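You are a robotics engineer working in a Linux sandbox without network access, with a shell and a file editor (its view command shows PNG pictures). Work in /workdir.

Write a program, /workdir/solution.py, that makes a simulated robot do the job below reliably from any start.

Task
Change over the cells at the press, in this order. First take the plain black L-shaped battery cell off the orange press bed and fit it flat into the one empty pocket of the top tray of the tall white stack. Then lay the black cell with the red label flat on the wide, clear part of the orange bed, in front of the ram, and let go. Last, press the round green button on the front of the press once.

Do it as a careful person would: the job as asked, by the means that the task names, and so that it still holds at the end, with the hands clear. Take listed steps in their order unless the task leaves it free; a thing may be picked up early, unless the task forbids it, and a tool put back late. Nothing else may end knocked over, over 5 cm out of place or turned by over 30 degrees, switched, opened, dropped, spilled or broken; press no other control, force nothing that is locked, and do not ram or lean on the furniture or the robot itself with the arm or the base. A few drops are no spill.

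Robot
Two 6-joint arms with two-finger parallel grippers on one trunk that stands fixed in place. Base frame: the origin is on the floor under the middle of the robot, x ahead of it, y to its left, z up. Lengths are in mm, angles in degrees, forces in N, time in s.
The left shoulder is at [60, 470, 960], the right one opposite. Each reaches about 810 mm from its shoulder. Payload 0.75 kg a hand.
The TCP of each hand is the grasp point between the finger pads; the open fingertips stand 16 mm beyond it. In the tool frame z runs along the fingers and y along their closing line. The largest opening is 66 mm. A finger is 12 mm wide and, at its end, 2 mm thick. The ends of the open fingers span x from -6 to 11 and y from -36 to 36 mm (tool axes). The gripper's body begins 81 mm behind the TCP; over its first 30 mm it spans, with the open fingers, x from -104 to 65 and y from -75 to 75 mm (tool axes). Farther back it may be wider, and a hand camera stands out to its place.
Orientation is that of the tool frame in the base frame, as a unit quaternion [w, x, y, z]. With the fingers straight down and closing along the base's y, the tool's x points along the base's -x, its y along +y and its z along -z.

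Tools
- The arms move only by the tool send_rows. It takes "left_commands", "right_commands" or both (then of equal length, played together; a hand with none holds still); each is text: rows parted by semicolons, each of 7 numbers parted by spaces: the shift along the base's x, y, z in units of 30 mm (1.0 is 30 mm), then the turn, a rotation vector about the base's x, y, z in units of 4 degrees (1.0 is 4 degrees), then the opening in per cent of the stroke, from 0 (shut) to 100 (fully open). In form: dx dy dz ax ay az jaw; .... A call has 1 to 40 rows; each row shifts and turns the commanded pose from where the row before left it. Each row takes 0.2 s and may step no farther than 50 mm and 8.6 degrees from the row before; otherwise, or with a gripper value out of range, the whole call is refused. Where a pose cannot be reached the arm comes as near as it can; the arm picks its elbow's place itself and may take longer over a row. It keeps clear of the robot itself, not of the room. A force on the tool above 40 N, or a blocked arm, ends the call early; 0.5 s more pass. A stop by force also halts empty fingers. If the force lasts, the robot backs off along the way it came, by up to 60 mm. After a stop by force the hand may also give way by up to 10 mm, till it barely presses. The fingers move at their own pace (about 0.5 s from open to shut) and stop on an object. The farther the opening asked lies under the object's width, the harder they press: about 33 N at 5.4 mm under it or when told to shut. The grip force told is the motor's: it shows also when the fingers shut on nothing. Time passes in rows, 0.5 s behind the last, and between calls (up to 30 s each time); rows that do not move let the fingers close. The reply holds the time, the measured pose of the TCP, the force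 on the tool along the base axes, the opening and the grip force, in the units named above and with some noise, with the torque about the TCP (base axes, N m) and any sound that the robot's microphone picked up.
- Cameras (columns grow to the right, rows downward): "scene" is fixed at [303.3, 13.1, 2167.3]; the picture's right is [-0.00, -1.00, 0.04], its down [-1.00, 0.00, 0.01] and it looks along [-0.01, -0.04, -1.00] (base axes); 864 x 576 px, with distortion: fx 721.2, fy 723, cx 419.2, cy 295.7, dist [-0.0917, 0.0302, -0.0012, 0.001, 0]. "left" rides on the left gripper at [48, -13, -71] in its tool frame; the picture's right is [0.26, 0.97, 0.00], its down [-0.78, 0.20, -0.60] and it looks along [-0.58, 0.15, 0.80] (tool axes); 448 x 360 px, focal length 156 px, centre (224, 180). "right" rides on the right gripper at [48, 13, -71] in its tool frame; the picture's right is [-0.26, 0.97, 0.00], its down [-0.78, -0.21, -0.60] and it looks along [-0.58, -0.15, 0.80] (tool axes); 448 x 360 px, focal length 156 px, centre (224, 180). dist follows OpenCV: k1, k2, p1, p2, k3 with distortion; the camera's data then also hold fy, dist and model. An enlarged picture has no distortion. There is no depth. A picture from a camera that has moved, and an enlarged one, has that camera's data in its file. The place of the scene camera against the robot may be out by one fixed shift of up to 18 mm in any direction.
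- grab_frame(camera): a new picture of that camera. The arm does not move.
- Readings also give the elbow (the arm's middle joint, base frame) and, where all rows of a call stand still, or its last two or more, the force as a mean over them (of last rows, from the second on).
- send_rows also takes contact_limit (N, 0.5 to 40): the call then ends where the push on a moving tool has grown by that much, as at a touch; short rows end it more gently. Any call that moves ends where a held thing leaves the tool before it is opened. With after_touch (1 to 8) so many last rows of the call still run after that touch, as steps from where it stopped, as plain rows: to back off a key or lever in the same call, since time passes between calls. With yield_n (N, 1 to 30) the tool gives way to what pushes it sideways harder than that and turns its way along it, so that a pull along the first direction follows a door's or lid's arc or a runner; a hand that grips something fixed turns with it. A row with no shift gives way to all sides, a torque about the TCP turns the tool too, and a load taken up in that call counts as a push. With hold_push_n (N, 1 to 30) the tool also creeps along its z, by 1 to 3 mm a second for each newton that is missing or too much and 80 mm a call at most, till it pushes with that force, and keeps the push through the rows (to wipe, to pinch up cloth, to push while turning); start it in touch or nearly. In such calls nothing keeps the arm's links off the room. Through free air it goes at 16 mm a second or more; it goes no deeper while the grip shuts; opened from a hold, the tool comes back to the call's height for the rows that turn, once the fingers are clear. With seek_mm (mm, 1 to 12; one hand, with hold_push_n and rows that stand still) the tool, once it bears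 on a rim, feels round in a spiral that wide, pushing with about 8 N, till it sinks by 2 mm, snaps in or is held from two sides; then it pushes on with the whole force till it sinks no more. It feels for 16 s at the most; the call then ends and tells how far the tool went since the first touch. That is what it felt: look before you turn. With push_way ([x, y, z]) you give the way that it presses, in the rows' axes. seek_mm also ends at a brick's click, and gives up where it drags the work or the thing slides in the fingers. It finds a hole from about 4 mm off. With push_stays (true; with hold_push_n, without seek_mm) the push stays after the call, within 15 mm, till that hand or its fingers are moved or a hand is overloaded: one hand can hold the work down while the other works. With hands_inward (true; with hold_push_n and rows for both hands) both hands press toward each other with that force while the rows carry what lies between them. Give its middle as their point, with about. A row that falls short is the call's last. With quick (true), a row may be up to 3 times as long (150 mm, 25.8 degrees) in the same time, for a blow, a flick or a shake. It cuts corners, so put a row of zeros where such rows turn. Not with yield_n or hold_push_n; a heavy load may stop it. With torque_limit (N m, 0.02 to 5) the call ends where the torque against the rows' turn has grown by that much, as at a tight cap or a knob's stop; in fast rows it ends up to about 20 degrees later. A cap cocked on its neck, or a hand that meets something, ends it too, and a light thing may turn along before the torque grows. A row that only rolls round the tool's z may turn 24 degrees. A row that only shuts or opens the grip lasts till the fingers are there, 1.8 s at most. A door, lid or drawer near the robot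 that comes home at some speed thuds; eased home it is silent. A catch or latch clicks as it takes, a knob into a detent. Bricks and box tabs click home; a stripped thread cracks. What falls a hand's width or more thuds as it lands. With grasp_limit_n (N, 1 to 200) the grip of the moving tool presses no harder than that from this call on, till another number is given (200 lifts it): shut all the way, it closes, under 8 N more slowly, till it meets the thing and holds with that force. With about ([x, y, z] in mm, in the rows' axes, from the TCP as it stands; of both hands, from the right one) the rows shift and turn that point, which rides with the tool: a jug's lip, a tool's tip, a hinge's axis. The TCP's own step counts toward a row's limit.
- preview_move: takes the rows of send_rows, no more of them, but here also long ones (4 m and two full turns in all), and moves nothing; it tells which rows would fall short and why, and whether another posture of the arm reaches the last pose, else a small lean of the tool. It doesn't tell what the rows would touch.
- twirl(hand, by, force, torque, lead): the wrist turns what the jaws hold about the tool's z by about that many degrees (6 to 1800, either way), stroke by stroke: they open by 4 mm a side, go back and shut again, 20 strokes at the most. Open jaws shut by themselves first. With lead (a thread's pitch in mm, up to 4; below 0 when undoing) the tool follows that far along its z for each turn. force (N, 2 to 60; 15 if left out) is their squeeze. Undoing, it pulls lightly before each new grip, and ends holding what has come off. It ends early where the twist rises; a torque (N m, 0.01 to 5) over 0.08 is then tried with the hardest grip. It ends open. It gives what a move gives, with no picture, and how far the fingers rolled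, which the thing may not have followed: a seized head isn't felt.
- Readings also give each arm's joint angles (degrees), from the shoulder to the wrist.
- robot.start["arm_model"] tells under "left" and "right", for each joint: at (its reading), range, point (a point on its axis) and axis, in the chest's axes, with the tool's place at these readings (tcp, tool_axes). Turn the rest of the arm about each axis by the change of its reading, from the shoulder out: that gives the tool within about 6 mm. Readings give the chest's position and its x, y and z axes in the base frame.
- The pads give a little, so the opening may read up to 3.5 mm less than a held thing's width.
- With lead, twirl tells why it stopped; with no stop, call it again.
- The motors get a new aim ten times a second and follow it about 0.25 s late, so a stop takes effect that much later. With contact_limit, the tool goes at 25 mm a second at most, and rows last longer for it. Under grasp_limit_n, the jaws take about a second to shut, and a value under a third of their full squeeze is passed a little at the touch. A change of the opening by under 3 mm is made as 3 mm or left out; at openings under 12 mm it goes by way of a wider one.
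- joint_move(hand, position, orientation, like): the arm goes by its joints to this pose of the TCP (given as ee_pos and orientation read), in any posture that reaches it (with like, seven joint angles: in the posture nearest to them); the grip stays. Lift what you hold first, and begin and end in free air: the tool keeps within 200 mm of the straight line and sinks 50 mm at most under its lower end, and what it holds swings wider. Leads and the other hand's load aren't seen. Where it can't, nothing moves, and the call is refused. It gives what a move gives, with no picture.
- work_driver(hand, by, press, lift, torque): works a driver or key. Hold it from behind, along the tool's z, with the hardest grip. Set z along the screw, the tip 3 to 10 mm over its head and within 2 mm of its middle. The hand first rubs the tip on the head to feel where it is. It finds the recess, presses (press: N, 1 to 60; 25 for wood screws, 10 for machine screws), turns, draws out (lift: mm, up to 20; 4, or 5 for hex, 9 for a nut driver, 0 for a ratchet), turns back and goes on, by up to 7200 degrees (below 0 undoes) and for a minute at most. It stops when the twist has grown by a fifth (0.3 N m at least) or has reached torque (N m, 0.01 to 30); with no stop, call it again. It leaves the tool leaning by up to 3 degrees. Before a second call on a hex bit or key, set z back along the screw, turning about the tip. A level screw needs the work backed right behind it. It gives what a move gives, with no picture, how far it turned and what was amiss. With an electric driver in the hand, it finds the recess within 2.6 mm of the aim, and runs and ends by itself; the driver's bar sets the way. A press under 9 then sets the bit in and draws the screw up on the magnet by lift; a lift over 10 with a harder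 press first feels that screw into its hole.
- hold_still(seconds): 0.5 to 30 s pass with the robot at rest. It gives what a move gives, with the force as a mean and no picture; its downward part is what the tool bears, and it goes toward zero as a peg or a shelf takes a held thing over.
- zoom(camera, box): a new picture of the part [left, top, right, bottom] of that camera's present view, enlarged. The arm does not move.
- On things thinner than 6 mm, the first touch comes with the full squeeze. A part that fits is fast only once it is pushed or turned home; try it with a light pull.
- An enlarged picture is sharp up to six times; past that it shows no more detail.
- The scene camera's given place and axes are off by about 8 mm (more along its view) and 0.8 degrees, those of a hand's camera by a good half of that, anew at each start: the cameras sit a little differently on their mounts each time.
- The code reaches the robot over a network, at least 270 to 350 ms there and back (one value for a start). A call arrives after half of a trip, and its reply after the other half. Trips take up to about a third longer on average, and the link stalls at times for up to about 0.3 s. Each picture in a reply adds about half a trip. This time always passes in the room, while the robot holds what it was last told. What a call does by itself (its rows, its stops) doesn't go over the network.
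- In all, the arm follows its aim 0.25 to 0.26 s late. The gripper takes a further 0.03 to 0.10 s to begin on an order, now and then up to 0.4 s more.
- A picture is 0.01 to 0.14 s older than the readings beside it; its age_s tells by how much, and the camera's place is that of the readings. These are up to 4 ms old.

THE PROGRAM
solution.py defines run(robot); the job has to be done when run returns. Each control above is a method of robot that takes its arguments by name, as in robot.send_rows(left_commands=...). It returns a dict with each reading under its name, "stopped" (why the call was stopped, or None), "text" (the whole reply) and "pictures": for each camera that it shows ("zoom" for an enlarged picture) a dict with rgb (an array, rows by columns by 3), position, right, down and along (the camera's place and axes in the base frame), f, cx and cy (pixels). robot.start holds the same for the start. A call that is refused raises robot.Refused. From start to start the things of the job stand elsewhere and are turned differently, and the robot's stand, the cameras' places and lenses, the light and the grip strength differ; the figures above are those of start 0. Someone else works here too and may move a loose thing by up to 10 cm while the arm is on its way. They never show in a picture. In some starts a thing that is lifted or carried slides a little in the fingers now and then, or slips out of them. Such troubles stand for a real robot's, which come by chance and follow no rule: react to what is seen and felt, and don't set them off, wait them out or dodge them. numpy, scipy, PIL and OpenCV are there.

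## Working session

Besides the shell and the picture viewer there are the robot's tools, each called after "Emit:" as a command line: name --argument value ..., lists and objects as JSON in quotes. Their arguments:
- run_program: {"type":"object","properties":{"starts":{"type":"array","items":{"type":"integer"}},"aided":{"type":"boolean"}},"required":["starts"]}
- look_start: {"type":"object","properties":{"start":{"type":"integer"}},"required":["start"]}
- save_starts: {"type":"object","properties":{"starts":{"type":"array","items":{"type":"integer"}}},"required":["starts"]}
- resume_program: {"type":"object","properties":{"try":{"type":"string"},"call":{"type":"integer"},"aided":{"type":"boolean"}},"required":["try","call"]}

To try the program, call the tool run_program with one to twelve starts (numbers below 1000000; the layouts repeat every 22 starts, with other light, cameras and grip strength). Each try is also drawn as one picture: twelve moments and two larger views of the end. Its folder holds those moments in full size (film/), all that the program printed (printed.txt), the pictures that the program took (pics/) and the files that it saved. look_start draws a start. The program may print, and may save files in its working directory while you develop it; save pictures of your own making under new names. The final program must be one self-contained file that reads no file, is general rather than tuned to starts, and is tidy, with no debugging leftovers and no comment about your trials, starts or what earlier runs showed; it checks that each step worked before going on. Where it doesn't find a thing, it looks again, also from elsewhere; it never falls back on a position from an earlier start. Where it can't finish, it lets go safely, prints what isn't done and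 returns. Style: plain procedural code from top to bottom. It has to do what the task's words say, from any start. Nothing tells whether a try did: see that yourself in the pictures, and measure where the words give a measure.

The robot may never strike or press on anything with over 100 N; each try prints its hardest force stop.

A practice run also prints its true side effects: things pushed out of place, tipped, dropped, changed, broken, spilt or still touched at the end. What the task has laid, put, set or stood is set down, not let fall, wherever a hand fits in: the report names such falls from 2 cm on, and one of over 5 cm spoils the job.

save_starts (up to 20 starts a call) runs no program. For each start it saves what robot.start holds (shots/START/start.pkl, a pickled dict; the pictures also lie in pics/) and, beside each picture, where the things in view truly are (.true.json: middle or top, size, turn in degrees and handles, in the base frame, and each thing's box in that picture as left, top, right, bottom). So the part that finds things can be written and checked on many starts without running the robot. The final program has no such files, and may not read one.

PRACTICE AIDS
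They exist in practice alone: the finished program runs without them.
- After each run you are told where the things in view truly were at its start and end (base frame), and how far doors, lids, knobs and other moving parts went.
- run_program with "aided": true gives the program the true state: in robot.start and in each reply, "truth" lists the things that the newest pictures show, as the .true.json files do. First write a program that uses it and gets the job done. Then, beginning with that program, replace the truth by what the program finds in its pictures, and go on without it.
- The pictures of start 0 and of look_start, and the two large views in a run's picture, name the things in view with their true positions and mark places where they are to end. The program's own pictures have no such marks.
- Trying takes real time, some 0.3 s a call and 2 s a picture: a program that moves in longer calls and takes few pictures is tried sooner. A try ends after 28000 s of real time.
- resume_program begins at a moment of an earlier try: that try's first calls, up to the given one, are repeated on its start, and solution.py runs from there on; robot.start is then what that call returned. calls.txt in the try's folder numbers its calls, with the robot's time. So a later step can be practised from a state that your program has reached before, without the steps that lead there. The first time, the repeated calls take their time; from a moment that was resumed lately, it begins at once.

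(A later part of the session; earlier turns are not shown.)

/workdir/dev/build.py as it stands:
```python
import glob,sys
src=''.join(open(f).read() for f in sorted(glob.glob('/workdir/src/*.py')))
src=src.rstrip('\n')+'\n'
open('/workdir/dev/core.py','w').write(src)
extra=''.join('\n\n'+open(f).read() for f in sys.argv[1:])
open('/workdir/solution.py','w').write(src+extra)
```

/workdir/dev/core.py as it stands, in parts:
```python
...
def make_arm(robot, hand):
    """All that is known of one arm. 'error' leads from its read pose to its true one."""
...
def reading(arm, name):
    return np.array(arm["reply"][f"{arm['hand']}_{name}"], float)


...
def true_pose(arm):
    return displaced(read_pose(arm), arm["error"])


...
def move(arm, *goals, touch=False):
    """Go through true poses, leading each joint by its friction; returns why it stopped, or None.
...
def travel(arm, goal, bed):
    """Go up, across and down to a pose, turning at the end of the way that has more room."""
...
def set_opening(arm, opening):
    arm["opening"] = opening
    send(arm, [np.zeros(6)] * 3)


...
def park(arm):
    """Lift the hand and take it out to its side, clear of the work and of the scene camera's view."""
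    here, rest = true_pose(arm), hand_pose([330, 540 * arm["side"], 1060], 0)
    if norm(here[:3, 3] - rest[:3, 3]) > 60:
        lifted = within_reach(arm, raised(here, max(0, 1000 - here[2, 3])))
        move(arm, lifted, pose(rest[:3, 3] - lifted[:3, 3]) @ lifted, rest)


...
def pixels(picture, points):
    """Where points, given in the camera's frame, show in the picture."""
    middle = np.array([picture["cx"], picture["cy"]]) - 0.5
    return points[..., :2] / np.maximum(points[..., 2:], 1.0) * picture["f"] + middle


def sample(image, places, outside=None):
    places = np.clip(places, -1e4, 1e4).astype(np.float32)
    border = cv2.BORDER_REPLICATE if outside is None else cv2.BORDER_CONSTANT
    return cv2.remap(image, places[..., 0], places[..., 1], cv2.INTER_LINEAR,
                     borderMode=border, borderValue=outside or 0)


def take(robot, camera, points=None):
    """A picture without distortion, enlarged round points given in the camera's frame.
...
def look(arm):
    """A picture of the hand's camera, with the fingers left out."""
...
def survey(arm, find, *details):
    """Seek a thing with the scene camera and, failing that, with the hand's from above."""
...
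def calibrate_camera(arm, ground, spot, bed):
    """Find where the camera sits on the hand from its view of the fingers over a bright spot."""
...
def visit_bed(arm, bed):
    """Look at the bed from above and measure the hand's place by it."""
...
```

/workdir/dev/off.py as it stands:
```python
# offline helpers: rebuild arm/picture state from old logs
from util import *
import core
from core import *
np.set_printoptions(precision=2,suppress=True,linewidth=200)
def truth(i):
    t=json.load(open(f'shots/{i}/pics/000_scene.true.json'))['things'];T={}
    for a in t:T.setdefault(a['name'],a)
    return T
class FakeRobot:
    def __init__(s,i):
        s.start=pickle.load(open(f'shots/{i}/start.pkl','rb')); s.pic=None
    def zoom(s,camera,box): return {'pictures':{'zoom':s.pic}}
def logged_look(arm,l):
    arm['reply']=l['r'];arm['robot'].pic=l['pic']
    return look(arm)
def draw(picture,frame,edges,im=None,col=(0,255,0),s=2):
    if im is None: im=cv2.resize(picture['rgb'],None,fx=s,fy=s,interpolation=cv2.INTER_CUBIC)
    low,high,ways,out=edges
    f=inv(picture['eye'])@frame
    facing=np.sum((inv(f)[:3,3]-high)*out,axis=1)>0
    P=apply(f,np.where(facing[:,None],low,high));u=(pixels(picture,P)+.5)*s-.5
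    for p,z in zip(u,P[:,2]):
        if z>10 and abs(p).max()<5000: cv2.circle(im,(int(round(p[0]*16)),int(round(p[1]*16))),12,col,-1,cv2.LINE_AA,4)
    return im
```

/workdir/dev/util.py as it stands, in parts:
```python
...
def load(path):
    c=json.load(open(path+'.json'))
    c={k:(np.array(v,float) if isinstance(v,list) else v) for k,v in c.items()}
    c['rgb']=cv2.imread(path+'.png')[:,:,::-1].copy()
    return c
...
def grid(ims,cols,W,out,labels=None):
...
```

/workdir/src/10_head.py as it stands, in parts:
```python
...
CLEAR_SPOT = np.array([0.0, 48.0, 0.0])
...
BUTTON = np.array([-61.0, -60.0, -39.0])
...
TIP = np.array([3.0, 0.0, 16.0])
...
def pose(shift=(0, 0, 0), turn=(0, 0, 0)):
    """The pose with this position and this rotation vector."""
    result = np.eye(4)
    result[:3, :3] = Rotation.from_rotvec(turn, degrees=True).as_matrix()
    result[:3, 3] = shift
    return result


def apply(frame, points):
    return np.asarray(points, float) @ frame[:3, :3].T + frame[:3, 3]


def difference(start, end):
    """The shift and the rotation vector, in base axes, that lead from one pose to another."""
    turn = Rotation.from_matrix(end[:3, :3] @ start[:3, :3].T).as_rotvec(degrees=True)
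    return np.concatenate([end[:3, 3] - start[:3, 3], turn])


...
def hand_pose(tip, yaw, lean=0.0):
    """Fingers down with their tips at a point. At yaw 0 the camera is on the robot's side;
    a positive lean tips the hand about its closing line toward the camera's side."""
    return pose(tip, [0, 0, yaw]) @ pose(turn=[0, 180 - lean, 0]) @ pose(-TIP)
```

```bash
cd /workdir; sed -n 10,130p runs/010_start0/trace.txt | cut -c1-150; tail -1 runs/010_start0/trace.txt
```

```text
 8 calibrate_camera True [ 49.7 -9.5 -71.5] 0.94/68
 9 move l [ 330. 540. 1060. -0. -0. -0.] miss [ 3.2 -1.7 4.6 -0.3 -0.3 0.1] w 65.9 e99 F [-12. -1. -7.]
 10 measure_cell [418.8 15.8 868.1 -44.7 -2.5 -2.7] 1.00/100
 10 match_cell bed [418.8 15.8 868.1 -44.7 -2.5 -2.7] 0.8
 10 measure_cell None 0.58/58
 10 measure_cell None 0.39/37
 10 measure_cell None 0.55/55
 10 measure_cell None 0.23/19
 10 match_cell tray None 0.0
 10 measure_cell [ 373. -332.8 755.2 -90.7 0. -1.2] 1.00/100
 10 measure_cell None 0.48/48
 10 measure_cell None 0.59/59
 10 measure_cell None 0.59/59
 10 match_cell bench None 0.0
 12 move l [401.2 38.2 974.4 -51.7 -9.2 11.6] miss [ -2.9 -0.3 -10.1 0.7 0.3 0. ] w 65.9 e62 F [ 3. -4. 8.]
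 13 fix bed True [-10.1 5.8 -2.8 3.5 -2.6 -5.4] 0.93/210
 13 measure_cell [419.6 15.2 871.8 -44. -1.2 0.1] 1.00/100
 13 match_cell bed [419.6 15.2 871.8 -44. -1.2 0.1] 0.79
 13 plan_grip 57.0 [417. 208. 860. -90. 0. 0.] 0 15 -4.5
 14 move l [407.8 3. 909.3 -44. -11.8 10.4] miss [ 0.4 1.5 -0.6 -0.1 -0.4 0.2] w 65.9 e58 F [ 3. -4. 6.]
 15 fix bed True [-9.7 5. -2.2 3.6 -2. -5.5] 0.92/166
 15 measure_cell [419.3 15.2 873.6 -44. -0.5 -0. ] 1.00/100
 16 move l [407.4 3. 886.3 -44. -11.1 10.3] miss [ 0.2 0.9 -0.5 -0.1 -0.2 -0. ] w 57.0 e60 F [ 2. -4. 6.]
 17 fix bed True [-9.9 5.3 -2.2 3.5 -2.2 -5.7] 0.90/140
 17 measure_cell [419.2 15.3 873.9 -44. -0.4 0.1] 1.00/95
 18 move lT [407.4 3.1 874.6 -44. -11.1 10.4] miss [-0.2 0.4 2.5 0.2 -0.1 -0. ] w 57.0 e61 F [ 3. -3. 11.]
 19 fix bed True [-10.2 5.5 -2.4 3.3 -2.3 -5.9] 0.89/131
 19 measure_cell [419.1 15.5 873.8 -44. -0.4 0.3] 1.00/93
 20 set_opening 0 34.9 33.1
 21 move l [406.1 2.1 911.7 -44.3 -10.9 11. ] miss [ 2.4 -0.6 -4.6 0.7 0. 0.3] w 34.9 e55 F [-2. 2. -9.]
 21 pick True
 22 move l [404.6 208.4 898.1 -90.2 -0.2 14.9] miss [-2.1 1.9 9.1 -1.1 1.6 -0.2] w 34.9 e98 F [ 0. -2. 6.]
 23 measure_cell [414.7 209.1 907.9 -89.4 -0.3 8.1] 0.85/52
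 23 fix tray True [-11.5 8.7 -2.7 2.2 -1.5 -8.2] 0.87/151
 24 move l [404.4 209.2 871.6 -90.8 1.7 7.9] miss [-0.7 -0.6 1.3 -0. 0.3 -0.2] w 34.9 e94 F [-14. 9. -0.]
 25 measure_cell [416.2 208. 871.4 -90.1 -0.5 -4.7] 0.77/48
 25 fix tray True [-9.6 9.3 -1.8 2.1 -0.7 -8.4] 0.82/101
 26 move l [404.3 208.7 873.5 -91.1 2.6 12.5] miss [-0.3 0.4 -1.1 0.3 -0.1 0.3] w 34.9 e98 F [ 15. -10. -2.]
 27 measure_cell [416.6 208.9 869.4 -90.1 1.1 -2.9] 1.00/61
 27 fix tray True [-9.7 8.3 -2.2 2.1 -0.8 -8.1] 0.81/95
 28 move l [404.4 208.5 874.7 -90.7 1.4 15. ] miss [ 0.7 0.2 1.2 0.1 -0.2 -0.1] w 34.9 e100 F [ 16. -10. -3.]
 29 measure_cell [417.7 208.2 873. -90.2 0.5 -0.2] 0.88/53
 29 fix tray True [-10.4 8.7 -2.7 2.4 -1. -8.5] 0.88/105
move hook failed TypeError"cant multiply sequence by non-int of type numpy.bool"
 31 measure_cell [416.9 207.4 859.1 -89.9 0.8 0.4] 0.97/58
 31 fix tray True [-10. 7.7 -2.4 2.3 -0.9 -8.3] 0.81/77
 32 set_opening 45.0 44.8 0.0
 33 move l [404.1 206.2 897.6 -90.6 1. 15.8] miss [ 1.8 -0.4 -0.1 0.2 -0.1 0.3] w 44.8 e99 F [ 0. -0. -10.]
 34 set_opening 66.0 65.9 0.0
 34 put True
 35 move l [394.1 224.9 966.3 -36.3 -12. 8.8] miss [-1.1 -1.2 0.5 1.7 -0.6 -0.1] w 65.9 e99 F [-12. 9. -4.]
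 36 fix tray True [-10.5 9.3 0. 3.7 -1. -7.7] 0.84/270
 36 measure_cell [416.6 206.4 859. -90.2 1. 0.6] 0.91/91
 36 match_cell tray [416.6 206.4 859. -90.2 1. 0.6] 0.9
 36 lies_in_pocket True [ 1.6 -0.4 -1. -0.2 -0.6 1. ]
 37 move l [ 330. 540. 1060. -0. -0. -0.] miss [ 2.4 0.3 2.5 -0.6 0. 0.1] w 65.9 e99 F [-11. -3. -8.]
 38 move r [ 393.2 -47.4 1000.6 51.7 -9.2 -11.6] miss [ -1. -1. -13.6 -0.7 0.2 0.2] w 65.9 e64 F [16. 19. 5.]
 39 fix bed True [-6.6 7.2 -2.5 -3.3 -0.6 0.1] 0.94/198
 40 move r [388.2 -31.5 910.1 53.2 -8.9 -11.9] miss [-1.2 -3.2 2.7 0.1 -0.1 -0.7] w 65.9 e77 F [1. 2. 6.]
 41 calibrate_camera True [ 43. 13.3 -69.6] 0.72/51
 43 move r [ 330. -540. 1060. -0. -0. -0.] miss [ 2.4 2.9 8.8 0.5 -0.4 0.4] w 65.9 e97 F [-3. 0. 1.]
 44 measure_cell [ 373.1 -332.7 755. -90.7 -1.7 -1.2] 1.00/100
 44 match_cell bench [ 373.1 -332.7 755. -90.7 -1.7 -1.2] 0.86
 44 match_cell bed None 0.0
 45 move r [ 347. -344.2 861.3 23.7 -13.6 -5.9] miss [-3.8 -1.2 -0.6 -0.4 0. -0.4] w 65.9 e135 F [1. 0. 7.]
 46 fix bench True [-7.9 2.7 -2.4 -3.4 -0.8 0.3] False
 46 measure_cell [ 386.7 -339.1 760.5 -91.8 -1.2 0.2] 1.00/100
 46 match_cell bench [ 386.7 -339.1 760.5 -91.8 -1.2 0.2] 0.85
 46 plan_grip 48.0 [414. 3. 875. -90. 0. 0.] 180 8 0
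 47 move r [ 374.2 -338.7 797.4 88.2 -1.5 -7.7] miss [-3.3 1.2 -1.4 1.1 1.5 0.4] w 65.9 e123 F [1. 1. 6.]
 48 fix bench True [-7.9 2.7 -2.4 -3.4 -0.8 0.3] False
 48 measure_cell [ 386. -338.1 758. -92.2 -1. -0.1] 1.00/100
 49 move r [ 373.4 -337.6 770. 87.8 -1.3 -8. ] miss [-0.8 -1.3 0.2 0. 0.1 0.2] w 48.0 e124 F [2. 0. 6.]
 50 fix bench True [-7.9 2.7 -2.4 -3.4 -0.8 0.3] False
 50 measure_cell [ 385.2 -338.7 757.8 -92.5 -1.1 0.3] 1.00/100
 51 move rT [ 372.7 -338.1 757.7 87.5 -1.5 -7.6] miss [-0. -0.9 2.4 0.3 -0.3 -0.4] w 47.7 e125 F [-2. -3. 14.]
 52 fix bench True [-7.9 2.7 -2.4 -3.4 -0.8 0.3] False
 52 measure_cell [ 384.9 -338.6 757.9 -92.6 -1.2 0.7] 1.00/98
 53 set_opening 0 34.9 32.6
 54 move r [ 374.5 -338.7 794.7 87.1 -2. -7.8] miss [ 1.1 0.9 1.1 0.2 -0.2 0.1] w 34.9 e124 F [ 1. -0. -12.]
 54 pick True
 55 move r [401.9 2. 912.4 89.7 -0.2 -8.5] miss [ 2.8 -3. -9.4 -1. -0.2 -0.4] w 34.9 e46 F [-17. -22. -5.]
 56 measure_cell [417.4 -0.5 897.2 -90.5 0.8 -1.9] 0.80/56
 56 fix bed False [-7.9 2.7 -2.4 -3.4 -0.8 0.3] 0.80/32
 56 fix bed True [ -6.7 -25. -3.6 -5.9 1.1 1.9] 0.84/59
 57 move r [401.2 2.3 892.7 89.9 -1.2 -5.7] miss [ 0.1 1.8 -2.5 -0.3 0.2 0.1] w 34.9 e36 F [-1. -2. 4.]
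 58 measure_cell [414. 4.7 884.6 -89.9 0.1 -0.4] 0.70/49
 58 fix bed True [ -6. -26.2 -0.2 -3.2 1.1 0.6] 0.98/58
 59 move r [401.3 2.4 892.6 89.9 -1.1 -5. ] miss [ 0. -0.8 0.3 0.2 -0.2 -0. ] w 34.9 e30 F [-17. -25. -4.]
 60 measure_cell [414.1 2.2 887.2 -90. -0.3 0.1] 0.73/51
 60 fix bed True [ -6.2 -26.2 0.3 -3.1 1.1 0.4] 0.95/60
move hook failed TypeError"cant multiply sequence by non-int of type numpy.bool"
 62 measure_cell [413.5 2.6 874.4 -90.3 0.8 -0.7] 0.80/56
 62 fix bed True [ -6.5 -26.2 0.6 -3.1 1.1 0.4] 0.68/50
 63 set_opening 45.0 44.8 0.0
 64 move r [391.2 -11.7 914.1 89.7 -0.7 -5. ] miss [ 0.4 0.7 -3.8 -0.4 0.4 0.1] w 44.8 e36 F [20. 29. 3.]
 65 set_opening 66.0 65.9 0.1
 65 put True
 66 move r [396.9 -19.8 981.3 53.2 -8.9 -11.9] miss [ 0.5 3.9 1.7 -1. -0.7 0.1] w 65.9 e47 F [19. 25. 6.]
 67 fix bed True [-8.8 2.3 -2.1 -3.1 -1.2 -0. ] 0.84/143
 67 measure_cell [412.4 30.6 869.6 -90.4 -0.1 -0.4] 0.86/86
 67 match_cell bed [412.4 30.6 869.6 -90.4 -0.1 -0.4] 0.56
 67 lies_on_bed np.False_ [-27.6 -1.6 -5.4 -0.4 0.4 -0.1]
 67 plan_grip 48.0 [414. 3. 875. -90. 0. 0.] 180 15 0
 68 move r [399.9 30.6 907.3 89.6 -0.1 -15.2] miss [-1. -2.7 3.9 0.8 0.9 -0.5] w 65.9 e46 F [3. 3. 6.]
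 69 fix bed True [-10.3 2.1 -3.9 -3.3 -1.4 0.8] 0.86/85
 69 measure_cell [411.2 30.7 872.1 -90.2 -0.1 0. ] 0.84/84
 70 move r [398.7 30.7 884.8 89.8 -0.2 -14.8] miss [-0.4 -0.8 -0.3 0.3 0.3 0. ] w 48.0 e48 F [3. 2. 6.]
 71 fix bed True [-9.6 2.1 -3.7 -3.6 -1. 0.7] 0.81/58
 71 measure_cell [411.5 30.6 872.9 -90.3 0.4 0.2] 0.84/84
 72 move rT [399. 30.6 873.7 89.7 0.3 -14.6] miss [ 0.2 -0.9 2.6 0.2 -0.3 0.1] w 47.7 e50 F [-14. -18. 3.]
 73 fix bed True [-10.2 2.8 -3.4 -3.6 -1.4 0.8] 0.79/52
 73 measure_cell [411.2 31.1 873.1 -90.3 0.2 0.5] 0.83/83
 74 set_opening 0 34.9 32.5
 75 move r [398.4 30.5 911.5 89.8 -0.3 -14.7] miss [ 0.4 0.8 -1.7 -0.2 -0. -0. ] w 34.9 e43 F [-2. -2. -8.]
 75 pick True
 76 move r [401.6 2.4 913.4 90.1 -0.4 -15.4] miss [ 0.9 -0.6 -2.9 -0.3 0.5 0. ] w 34.9 e55 F [19. 20. -0.]
 77 measure_cell [415. 2.7 906.4 -90.1 0.5 -0.6] 0.71/48
 77 fix bed False [-10.2 2.8 -3.4 -3.6 -1.4 0.8] 0.92/36
 77 fix bed True [ -8. -48.3 -3.2 -3.4 0.1 0.9] 0.66/43
 78 move r [401.3 2. 890.9 90.2 -0.3 -14.5] miss [-1.7 -0.5 3.6 0.6 -0.7 0.2] w 34.9 e39 F [-18. -25. -4.]
cpu 17.484912981
```

```bash
cd /workdir; python3 dev/replay.py 010 3 640 23 25 31 41 56 58 62 67 77
```

```text
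(no output)
```

View /workdir/v/a.png

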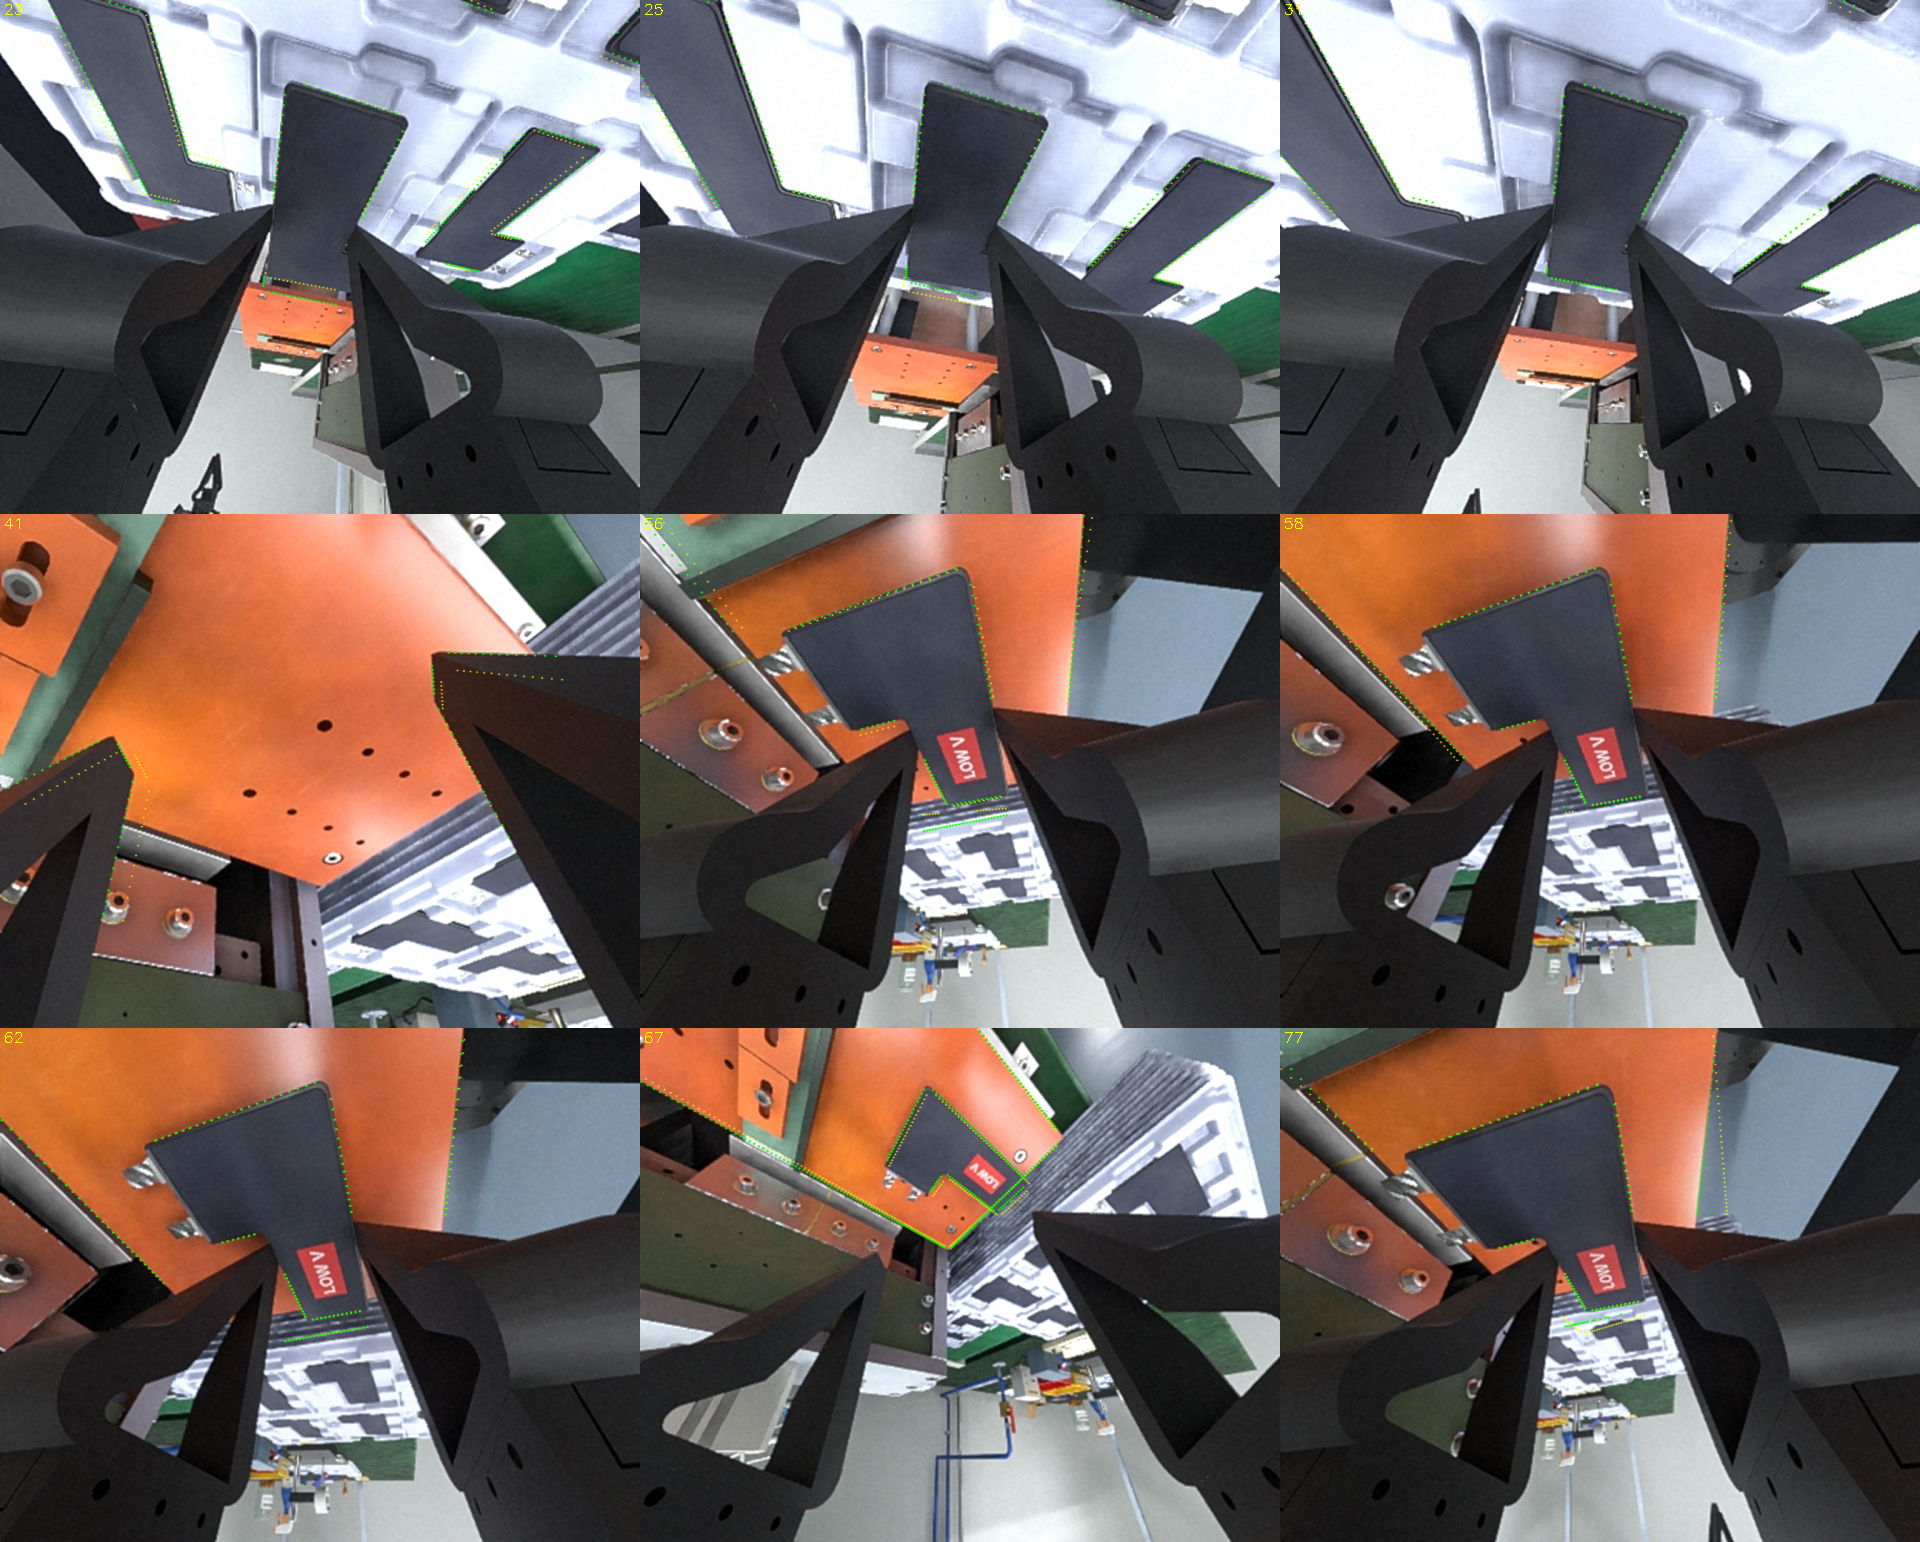

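```bash
cd /workdir; cat > dev/x2.py <<'E'
def run(robot):
    import pickle
    np.set_printoptions(precision=1, suppress=True, linewidth=200)
    left, arm = make_arm(robot, 'left'), make_arm(robot, 'right'); out = []
    park(left); park(arm)
    bed = survey(arm, find_bed); press = bed['pose']
    visit_bed(arm, bed); calibrate_camera(arm, bed, apply(press, CLEAR_SPOT + [0, -20, 0]), press); visit_bed(arm, bed)
    face = press @ pose(BUTTON)
    set_opening(arm, 0)
    def snap(tag):
        p = look(arm); z = take(robot, 'right', apply(inv(p['eye']) @ face, [[0, y, z] for y in (-40, 90) for z in (-30, 30)])); z['eye'] = p['eye']
        out.append((tag, p, z, true_pose(arm), arm['reply']))
    for back, lean in ((70, 50), (50, 62), (25, 62), (12, 62)):
        g = face @ hand_pose([-back, 0, 0], 0, lean)
        print(back, travel(arm, g, press), difference(g, true_pose(arm)), reading(arm, 'joint angles'), reading(arm, 'contact_force')); snap(back)
    pickle.dump((out, press, arm['mount'], arm['error']), open('log.pkl', 'wb'))
    for k in range(12):
        g = face @ hand_pose([-10 + 2 * k, 0, -2], 0, 62)
        move(arm, g, touch=True)
        tr = [t for t in robot.grab_frame(camera='right').get('truth', []) if 'button' in t['name'] or 'ram' in t['name']]
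        print(-10 + 2 * k, apply(inv(face) @ true_pose(arm), TIP), reading(arm, 'mean force'), [(t['name'][-6:], t['now']) for t in tr], [l for l in arm['reply']['text'].split('\n') if not l.startswith(('left', 'right', 'chest'))])
    snap('in')
    move(arm, face @ hand_pose([-30, 0, 0], 0, 62)); print([l for l in arm['reply']['text'].split('\n') if not l.startswith(('left', 'right', 'chest'))]); snap('out')
    arm['reply'] = robot.hold_still(seconds=3); print([l for l in arm['reply']['text'].split('\n') if not l.startswith(('left', 'right', 'chest'))]); snap('late')
    pickle.dump((out, press, arm['mount'], arm['error']), open('log.pkl', 'wb'))
E
python3 dev/build.py dev/x2.py
```

```text
(no output)
```

Emit:
run_program --starts '[1]' --aided true

```text
start 1: the program ran to its end; ended at 94 s after 59 calls; force stops 1, the hardest at 50 N; side effects: press start is still touched; picture: runs/011_start1/film.png
truly, at the start (base frame, mm): battery cell middle [433.0, 13.0, 877.0], turned -1.0 degrees; top tray middle right pocket top [429.0, 201.0, 860.0], turned -89.0 degrees; red-flagged battery cell middle [390.0, -340.0, 762.0], turned -90.0 degrees; orange press bed top [425.0, -2.0, 875.0], turned -90.0 degrees; press ram middle [529.0, -50.0, 931.0], slid to 0.0 (shut 0.0, open 10.0); cell tabs middle [427.0, -371.0, 762.0], turned to -0.0 degrees (shut 0.0, open 20.0); caliper thumb wheel middle [439.0, -434.0, 766.0], turned to 38.2 degrees (shut 0.0, open 360.0); caliper slider middle [483.0, -436.0, 769.0], slid to 4.0 (shut 0.0, open 190.0); press power switch middle [348.0, -120.0, 789.0], turned to 22.0 degrees (shut -22.0, open 22.0); digital caliper middle [393.0, -440.0, 763.0], turned -167.0 degrees; parts bin middle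 [718.0, -344.0, 854.0], turned -90.0 degrees; gauge zero key middle [620.0, 900.0, 921.0], slid to -0.0 (shut 0.0, open 2.0); cell tabs middle [464.0, 50.0, 878.0], turned to 18.0 degrees (shut 0.0, open 20.0); desk fan vanes middle [763.0, -105.0, 1075.0], turned to 0.0 degrees (shut 0.0, open 180.0); parts bin middle [718.0, -344.0, 792.0], turned -90.0 degrees; battery cell middle [426.0, 325.0, 862.0], turned -88.0 degrees
truly, at the end (base frame, mm): battery cell middle [433.0, 13.0, 877.0], turned -1.0 degrees; top tray middle right pocket top [429.0, 201.0, 860.0], turned -89.0 degrees; red-flagged battery cell middle [390.0, -340.0, 762.0], turned -90.0 degrees; orange press bed top [425.0, -2.0, 875.0], turned -90.0 degrees; green press button middle [368.0, -110.0, 836.0], slid to -0.0 (shut 0.0, open 3.0); counter reset button middle [371.0, -58.0, 836.0], slid to -0.0 (shut 0.0, open 2.0); press power switch middle [348.0, -120.0, 789.0], turned to 22.0 degrees (shut -22.0, open 22.0); cell tabs middle [464.0, 50.0, 878.0], turned to 18.0 degrees (shut 0.0, open 20.0); press ram middle [529.0, -50.0, 931.0], slid to 0.0 (shut 0.0, open 10.0); cell tabs middle [368.0, 169.0, 863.0], turned to 12.7 degrees (shut 0.0, open 20.0); cell tabs middle [427.0, -371.0, 762.0], turned to -0.0 degrees (shut 0.0, open 20.0); battery cell middle [330.0, 199.0, 862.0], turned -89.0 degrees; battery cell middle [327.0, 322.0, 862.0], turned -89.0 degrees; battery cell middle [426.0, 325.0, 862.0], turned -88.0 degrees; cell tabs middle [364.0, 293.0, 863.0], turned to 17.4 degrees (shut 0.0, open 20.0); battery cell middle [528.0, 203.0, 862.0], turned -89.0 degrees
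truly, parts that move: press ram slides from 0 (shut) to 10 (open) mm: 0 at the start, 0 to 10 on the way, 0 at the end; cell tabs turns from 0 (shut) to 20 (open) degrees: -0 at the start, -0 to -0 on the way, -0 at the end; caliper thumb wheel turns from 0 (shut) to 360 (open) degrees: 38.2 at the start, 38.2 to 38.2 on the way, 38.2 at the end; caliper slider slides from 0 (shut) to 190 (open) mm: 4 at the start, 4 to 4 on the way, 4 at the end; press power switch turns from -22 (shut) to 22 (open) degrees: 22 at the start, 22 to 22 on the way, 22 at the end; gauge zero key slides from 0 (shut) to 2 (open) mm: -0 at the start, -0 to -0 on the way, -0 at the end; cell tabs turns from 0 (shut) to 20 (open) degrees: 18 at the start, 18 to 18 on the way, 18 at the end; desk fan vanes turns from 0 (shut) to 180 (open) degrees: 0 at the start, 0 to 0 on the way, 0 at the end
70 None [-3.  -2.5 -2.1 -1.3 -0.2  0.2] [ 78.4  22.3   0.  118.7 -68.9  51.3 128.6] [-0.2  3.2  6.1]
50 None [ 1.6 -0.8 -0.7 -0.3 -0.2 -0.2] [ 78.7  27.9   0.  118.8 -83.1  58.5 142.5] [0.2 0.3 4.6]
25 None [ 0.5 -1.1  0.7  0.4  0.3  0.3] [ 74.8  27.9   0.  118.  -86.   55.7 141.8] [-0.2  4.8 -6.8]
12 None [ 0.1  3.3  2.8  0.7 -0.2  0. ] [ 73.3  28.6   0.  116.3 -86.9  55.3 141.1] [ -2.4 -10.5   5.5]
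-10 [-10.1  -2.3  -2.1] [-0.5  4.2  4.5] [('button', -0.0), ('button', -0.0), ('ss ram', 0.0)] ['clock: 57.3']
-8 [-7.8 -1.2 -1.6] [ -4.9 -11.3   5.4] [('button', -0.0), ('button', -0.0), ('ss ram', 0.0)] ['clock: 59.8']
-6 [-5.9 -1.1 -2. ] [ -4.8 -10.7   5.7] [('button', -0.0), ('button', -0.0), ('ss ram', 0.0)] ['clock: 62.4']
-4 [-3.3 -0.1 -1.5] [ -4.8 -12.    5.5] [('button', -0.0), ('button', -0.0), ('ss ram', 0.0)] ['clock: 64.9']
-2 [-2.1  0.1 -1.4] [-4.6 -8.3  5.6] [('button', -0.0), ('button', -0.0), ('ss ram', 0.0)] ['clock: 67.5']
0 [-1.4  0.3 -2.6] [-3.7 -4.9  6.7] [('button', 0.4), ('button', -0.0), ('ss ram', 0.0)] ['clock: 70.0']
2 [-0.3  0.5 -3.5] [-7.4 -9.1  5.6] [('button', 1.4), ('button', -0.0), ('ss ram', 10.0)] ['clock: 72.6']
4 [ 0.9  0.7 -3. ] [-6.9 -3.5 -6.3] [('button', 2.8), ('button', -0.0), ('ss ram', 0.0)] ['clock: 75.2', 'heard: click']
6 [ 1.5  1.8 -2.8] [-10.6  -4.1  -5.6] [('button', 3.0), ('button', -0.0), ('ss ram', 0.0)] ['clock: 77.8']
8 [ 1.6  2.2 -2.9] [-13.8  -5.9  -3.2] [('button', 3.0), ('button', -0.0), ('ss ram', 0.0)] ['clock: 80.3']
10 [ 5.2  3.9 -3.2] [-14.5 -10.8   8.3] [('button', 2.9), ('button', -0.0), ('ss ram', 10.0)] ['clock: 82.8', 'heard: click']
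12 [ 5.7  4.  -3.2] [-12.7 -10.7   6.5] [('button', 3.0), ('button', -0.0), ('ss ram', 0.0)] ['clock: 85.4']
['clock: 88.2', 'stops so far: 1, the hardest at 50 N', 'stopped in row 3 (right hand): the force on the tool passed its limit at 50 N (the readings are from after the stop); the commanded pose is now the measured one']
['clock: 93.0', 'stops so far: 1, the hardest at 50 N']
```

```bash
cd /workdir; python3 - <<'E'
import sys; sys.path.insert(0,'dev')
from off import *
out,press,mount,err=pickle.load(open('runs/011_start1/log.pkl','rb'))
for t,p,z,tool,r in out: print(t,apply(inv(press@pose(BUTTON))@tool,TIP),r['right_contact_force'],r['right_grip_width'])
ims=[out[1][1]['rgb'],out[1][2]['rgb'],out[2][2]['rgb'],out[3][2]['rgb'],out[4][2]['rgb'],out[6][2]['rgb']]
grid([i[::-1,::-1] for i in ims],3,600,'v/a.png')
E
```

```text
70 [-72.99  -2.79  -2.07] [-0.2, 3.2, 6.1] 0.0
50 [-48.4   -0.93  -0.64] [0.2, 0.3, 4.6] 0.0
25 [-24.59  -1.02   0.65] [-0.2, 4.8, -6.8] 0.0
12 [-11.89   3.38   2.88] [-2.4, -10.5, 5.5] 0.0
in [ 5.71  3.97 -3.16] [-13.0, -9.6, 7.0] 0.0
out [ 2.    3.58 -3.04] [4.6, 0.0, -3.5] 0.0
late [ 2.08  3.63 -3.07] [3.6, 0.3, -2.4] 0.0
```

View /workdir/v/a.png

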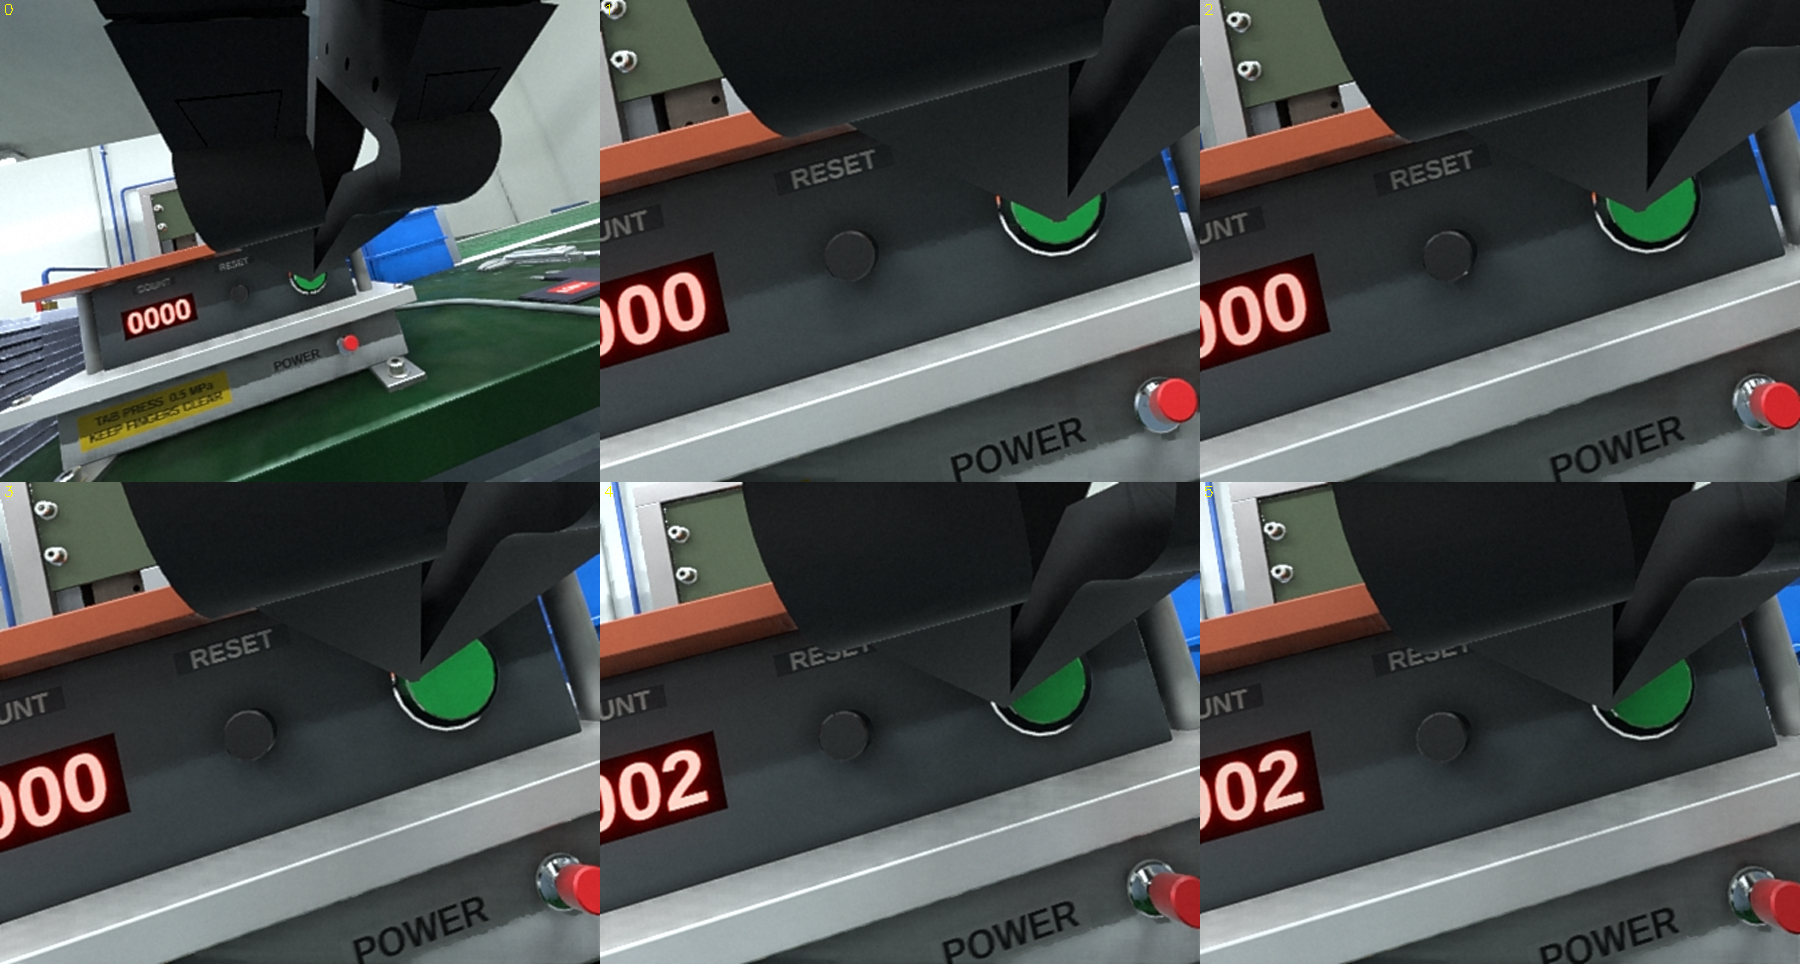

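```bash
cd /workdir; python3 - <<'E'
import sys; sys.path.insert(0,'dev')
from off import *
out,press,mount,err=pickle.load(open('runs/011_start1/log.pkl','rb'))
face=press@pose(BUTTON)
ims=[]
for k,j,dx in((3,2,.5),(1,1,6),(6,1,6)):
    p=out[k][j];s=6
    Y,Z=np.meshgrid(np.arange(170,-30,-1/s),np.arange(25,-25,-1/s))
    pl=pixels(p,apply(inv(p['eye'])@face,np.dstack([0*Y+dx,Y,Z])));im=sample(p['rgb'],pl,outside=0.).copy()
    for y in range(-20,170,10):
        cv2.putText(im,str(y),(int((170-y)*s)-8,12),0,.4,(255,255,0),1)
        for z in range(-20,21,10):cv2.circle(im,(int((170-y)*s),int((25-z)*s)),1,(255,255,0),-1)
    ims.append(im)
    if k==3:
        g=im[...,1].astype(float)-np.maximum(im[...,0],im[...,2]);m=(g>g.max()*.45).astype(np.uint8)
        c=max(cv2.findContours(m,0,1)[1-1],key=len)[:,0].astype(float);c=c[(c[:,1]>c[:,1].mean()-10)|(c[:,0]>c[:,0].mean()+30)]
        r=least_squares(lambda x:norm(c-x[:2],axis=1)-x[2],[*c.mean(0),60],loss='cauchy');print(170-r.x[0]/s,25-r.x[1]/s,r.x[2]/s,im[int(r.x[1])+20,int(r.x[0])])
grid(ims,1,1200,'v/a.png')
E
```

```text
-8.436452647594052 -2.9381827472152793 10.878144964983777 [ 26 133  59]
```

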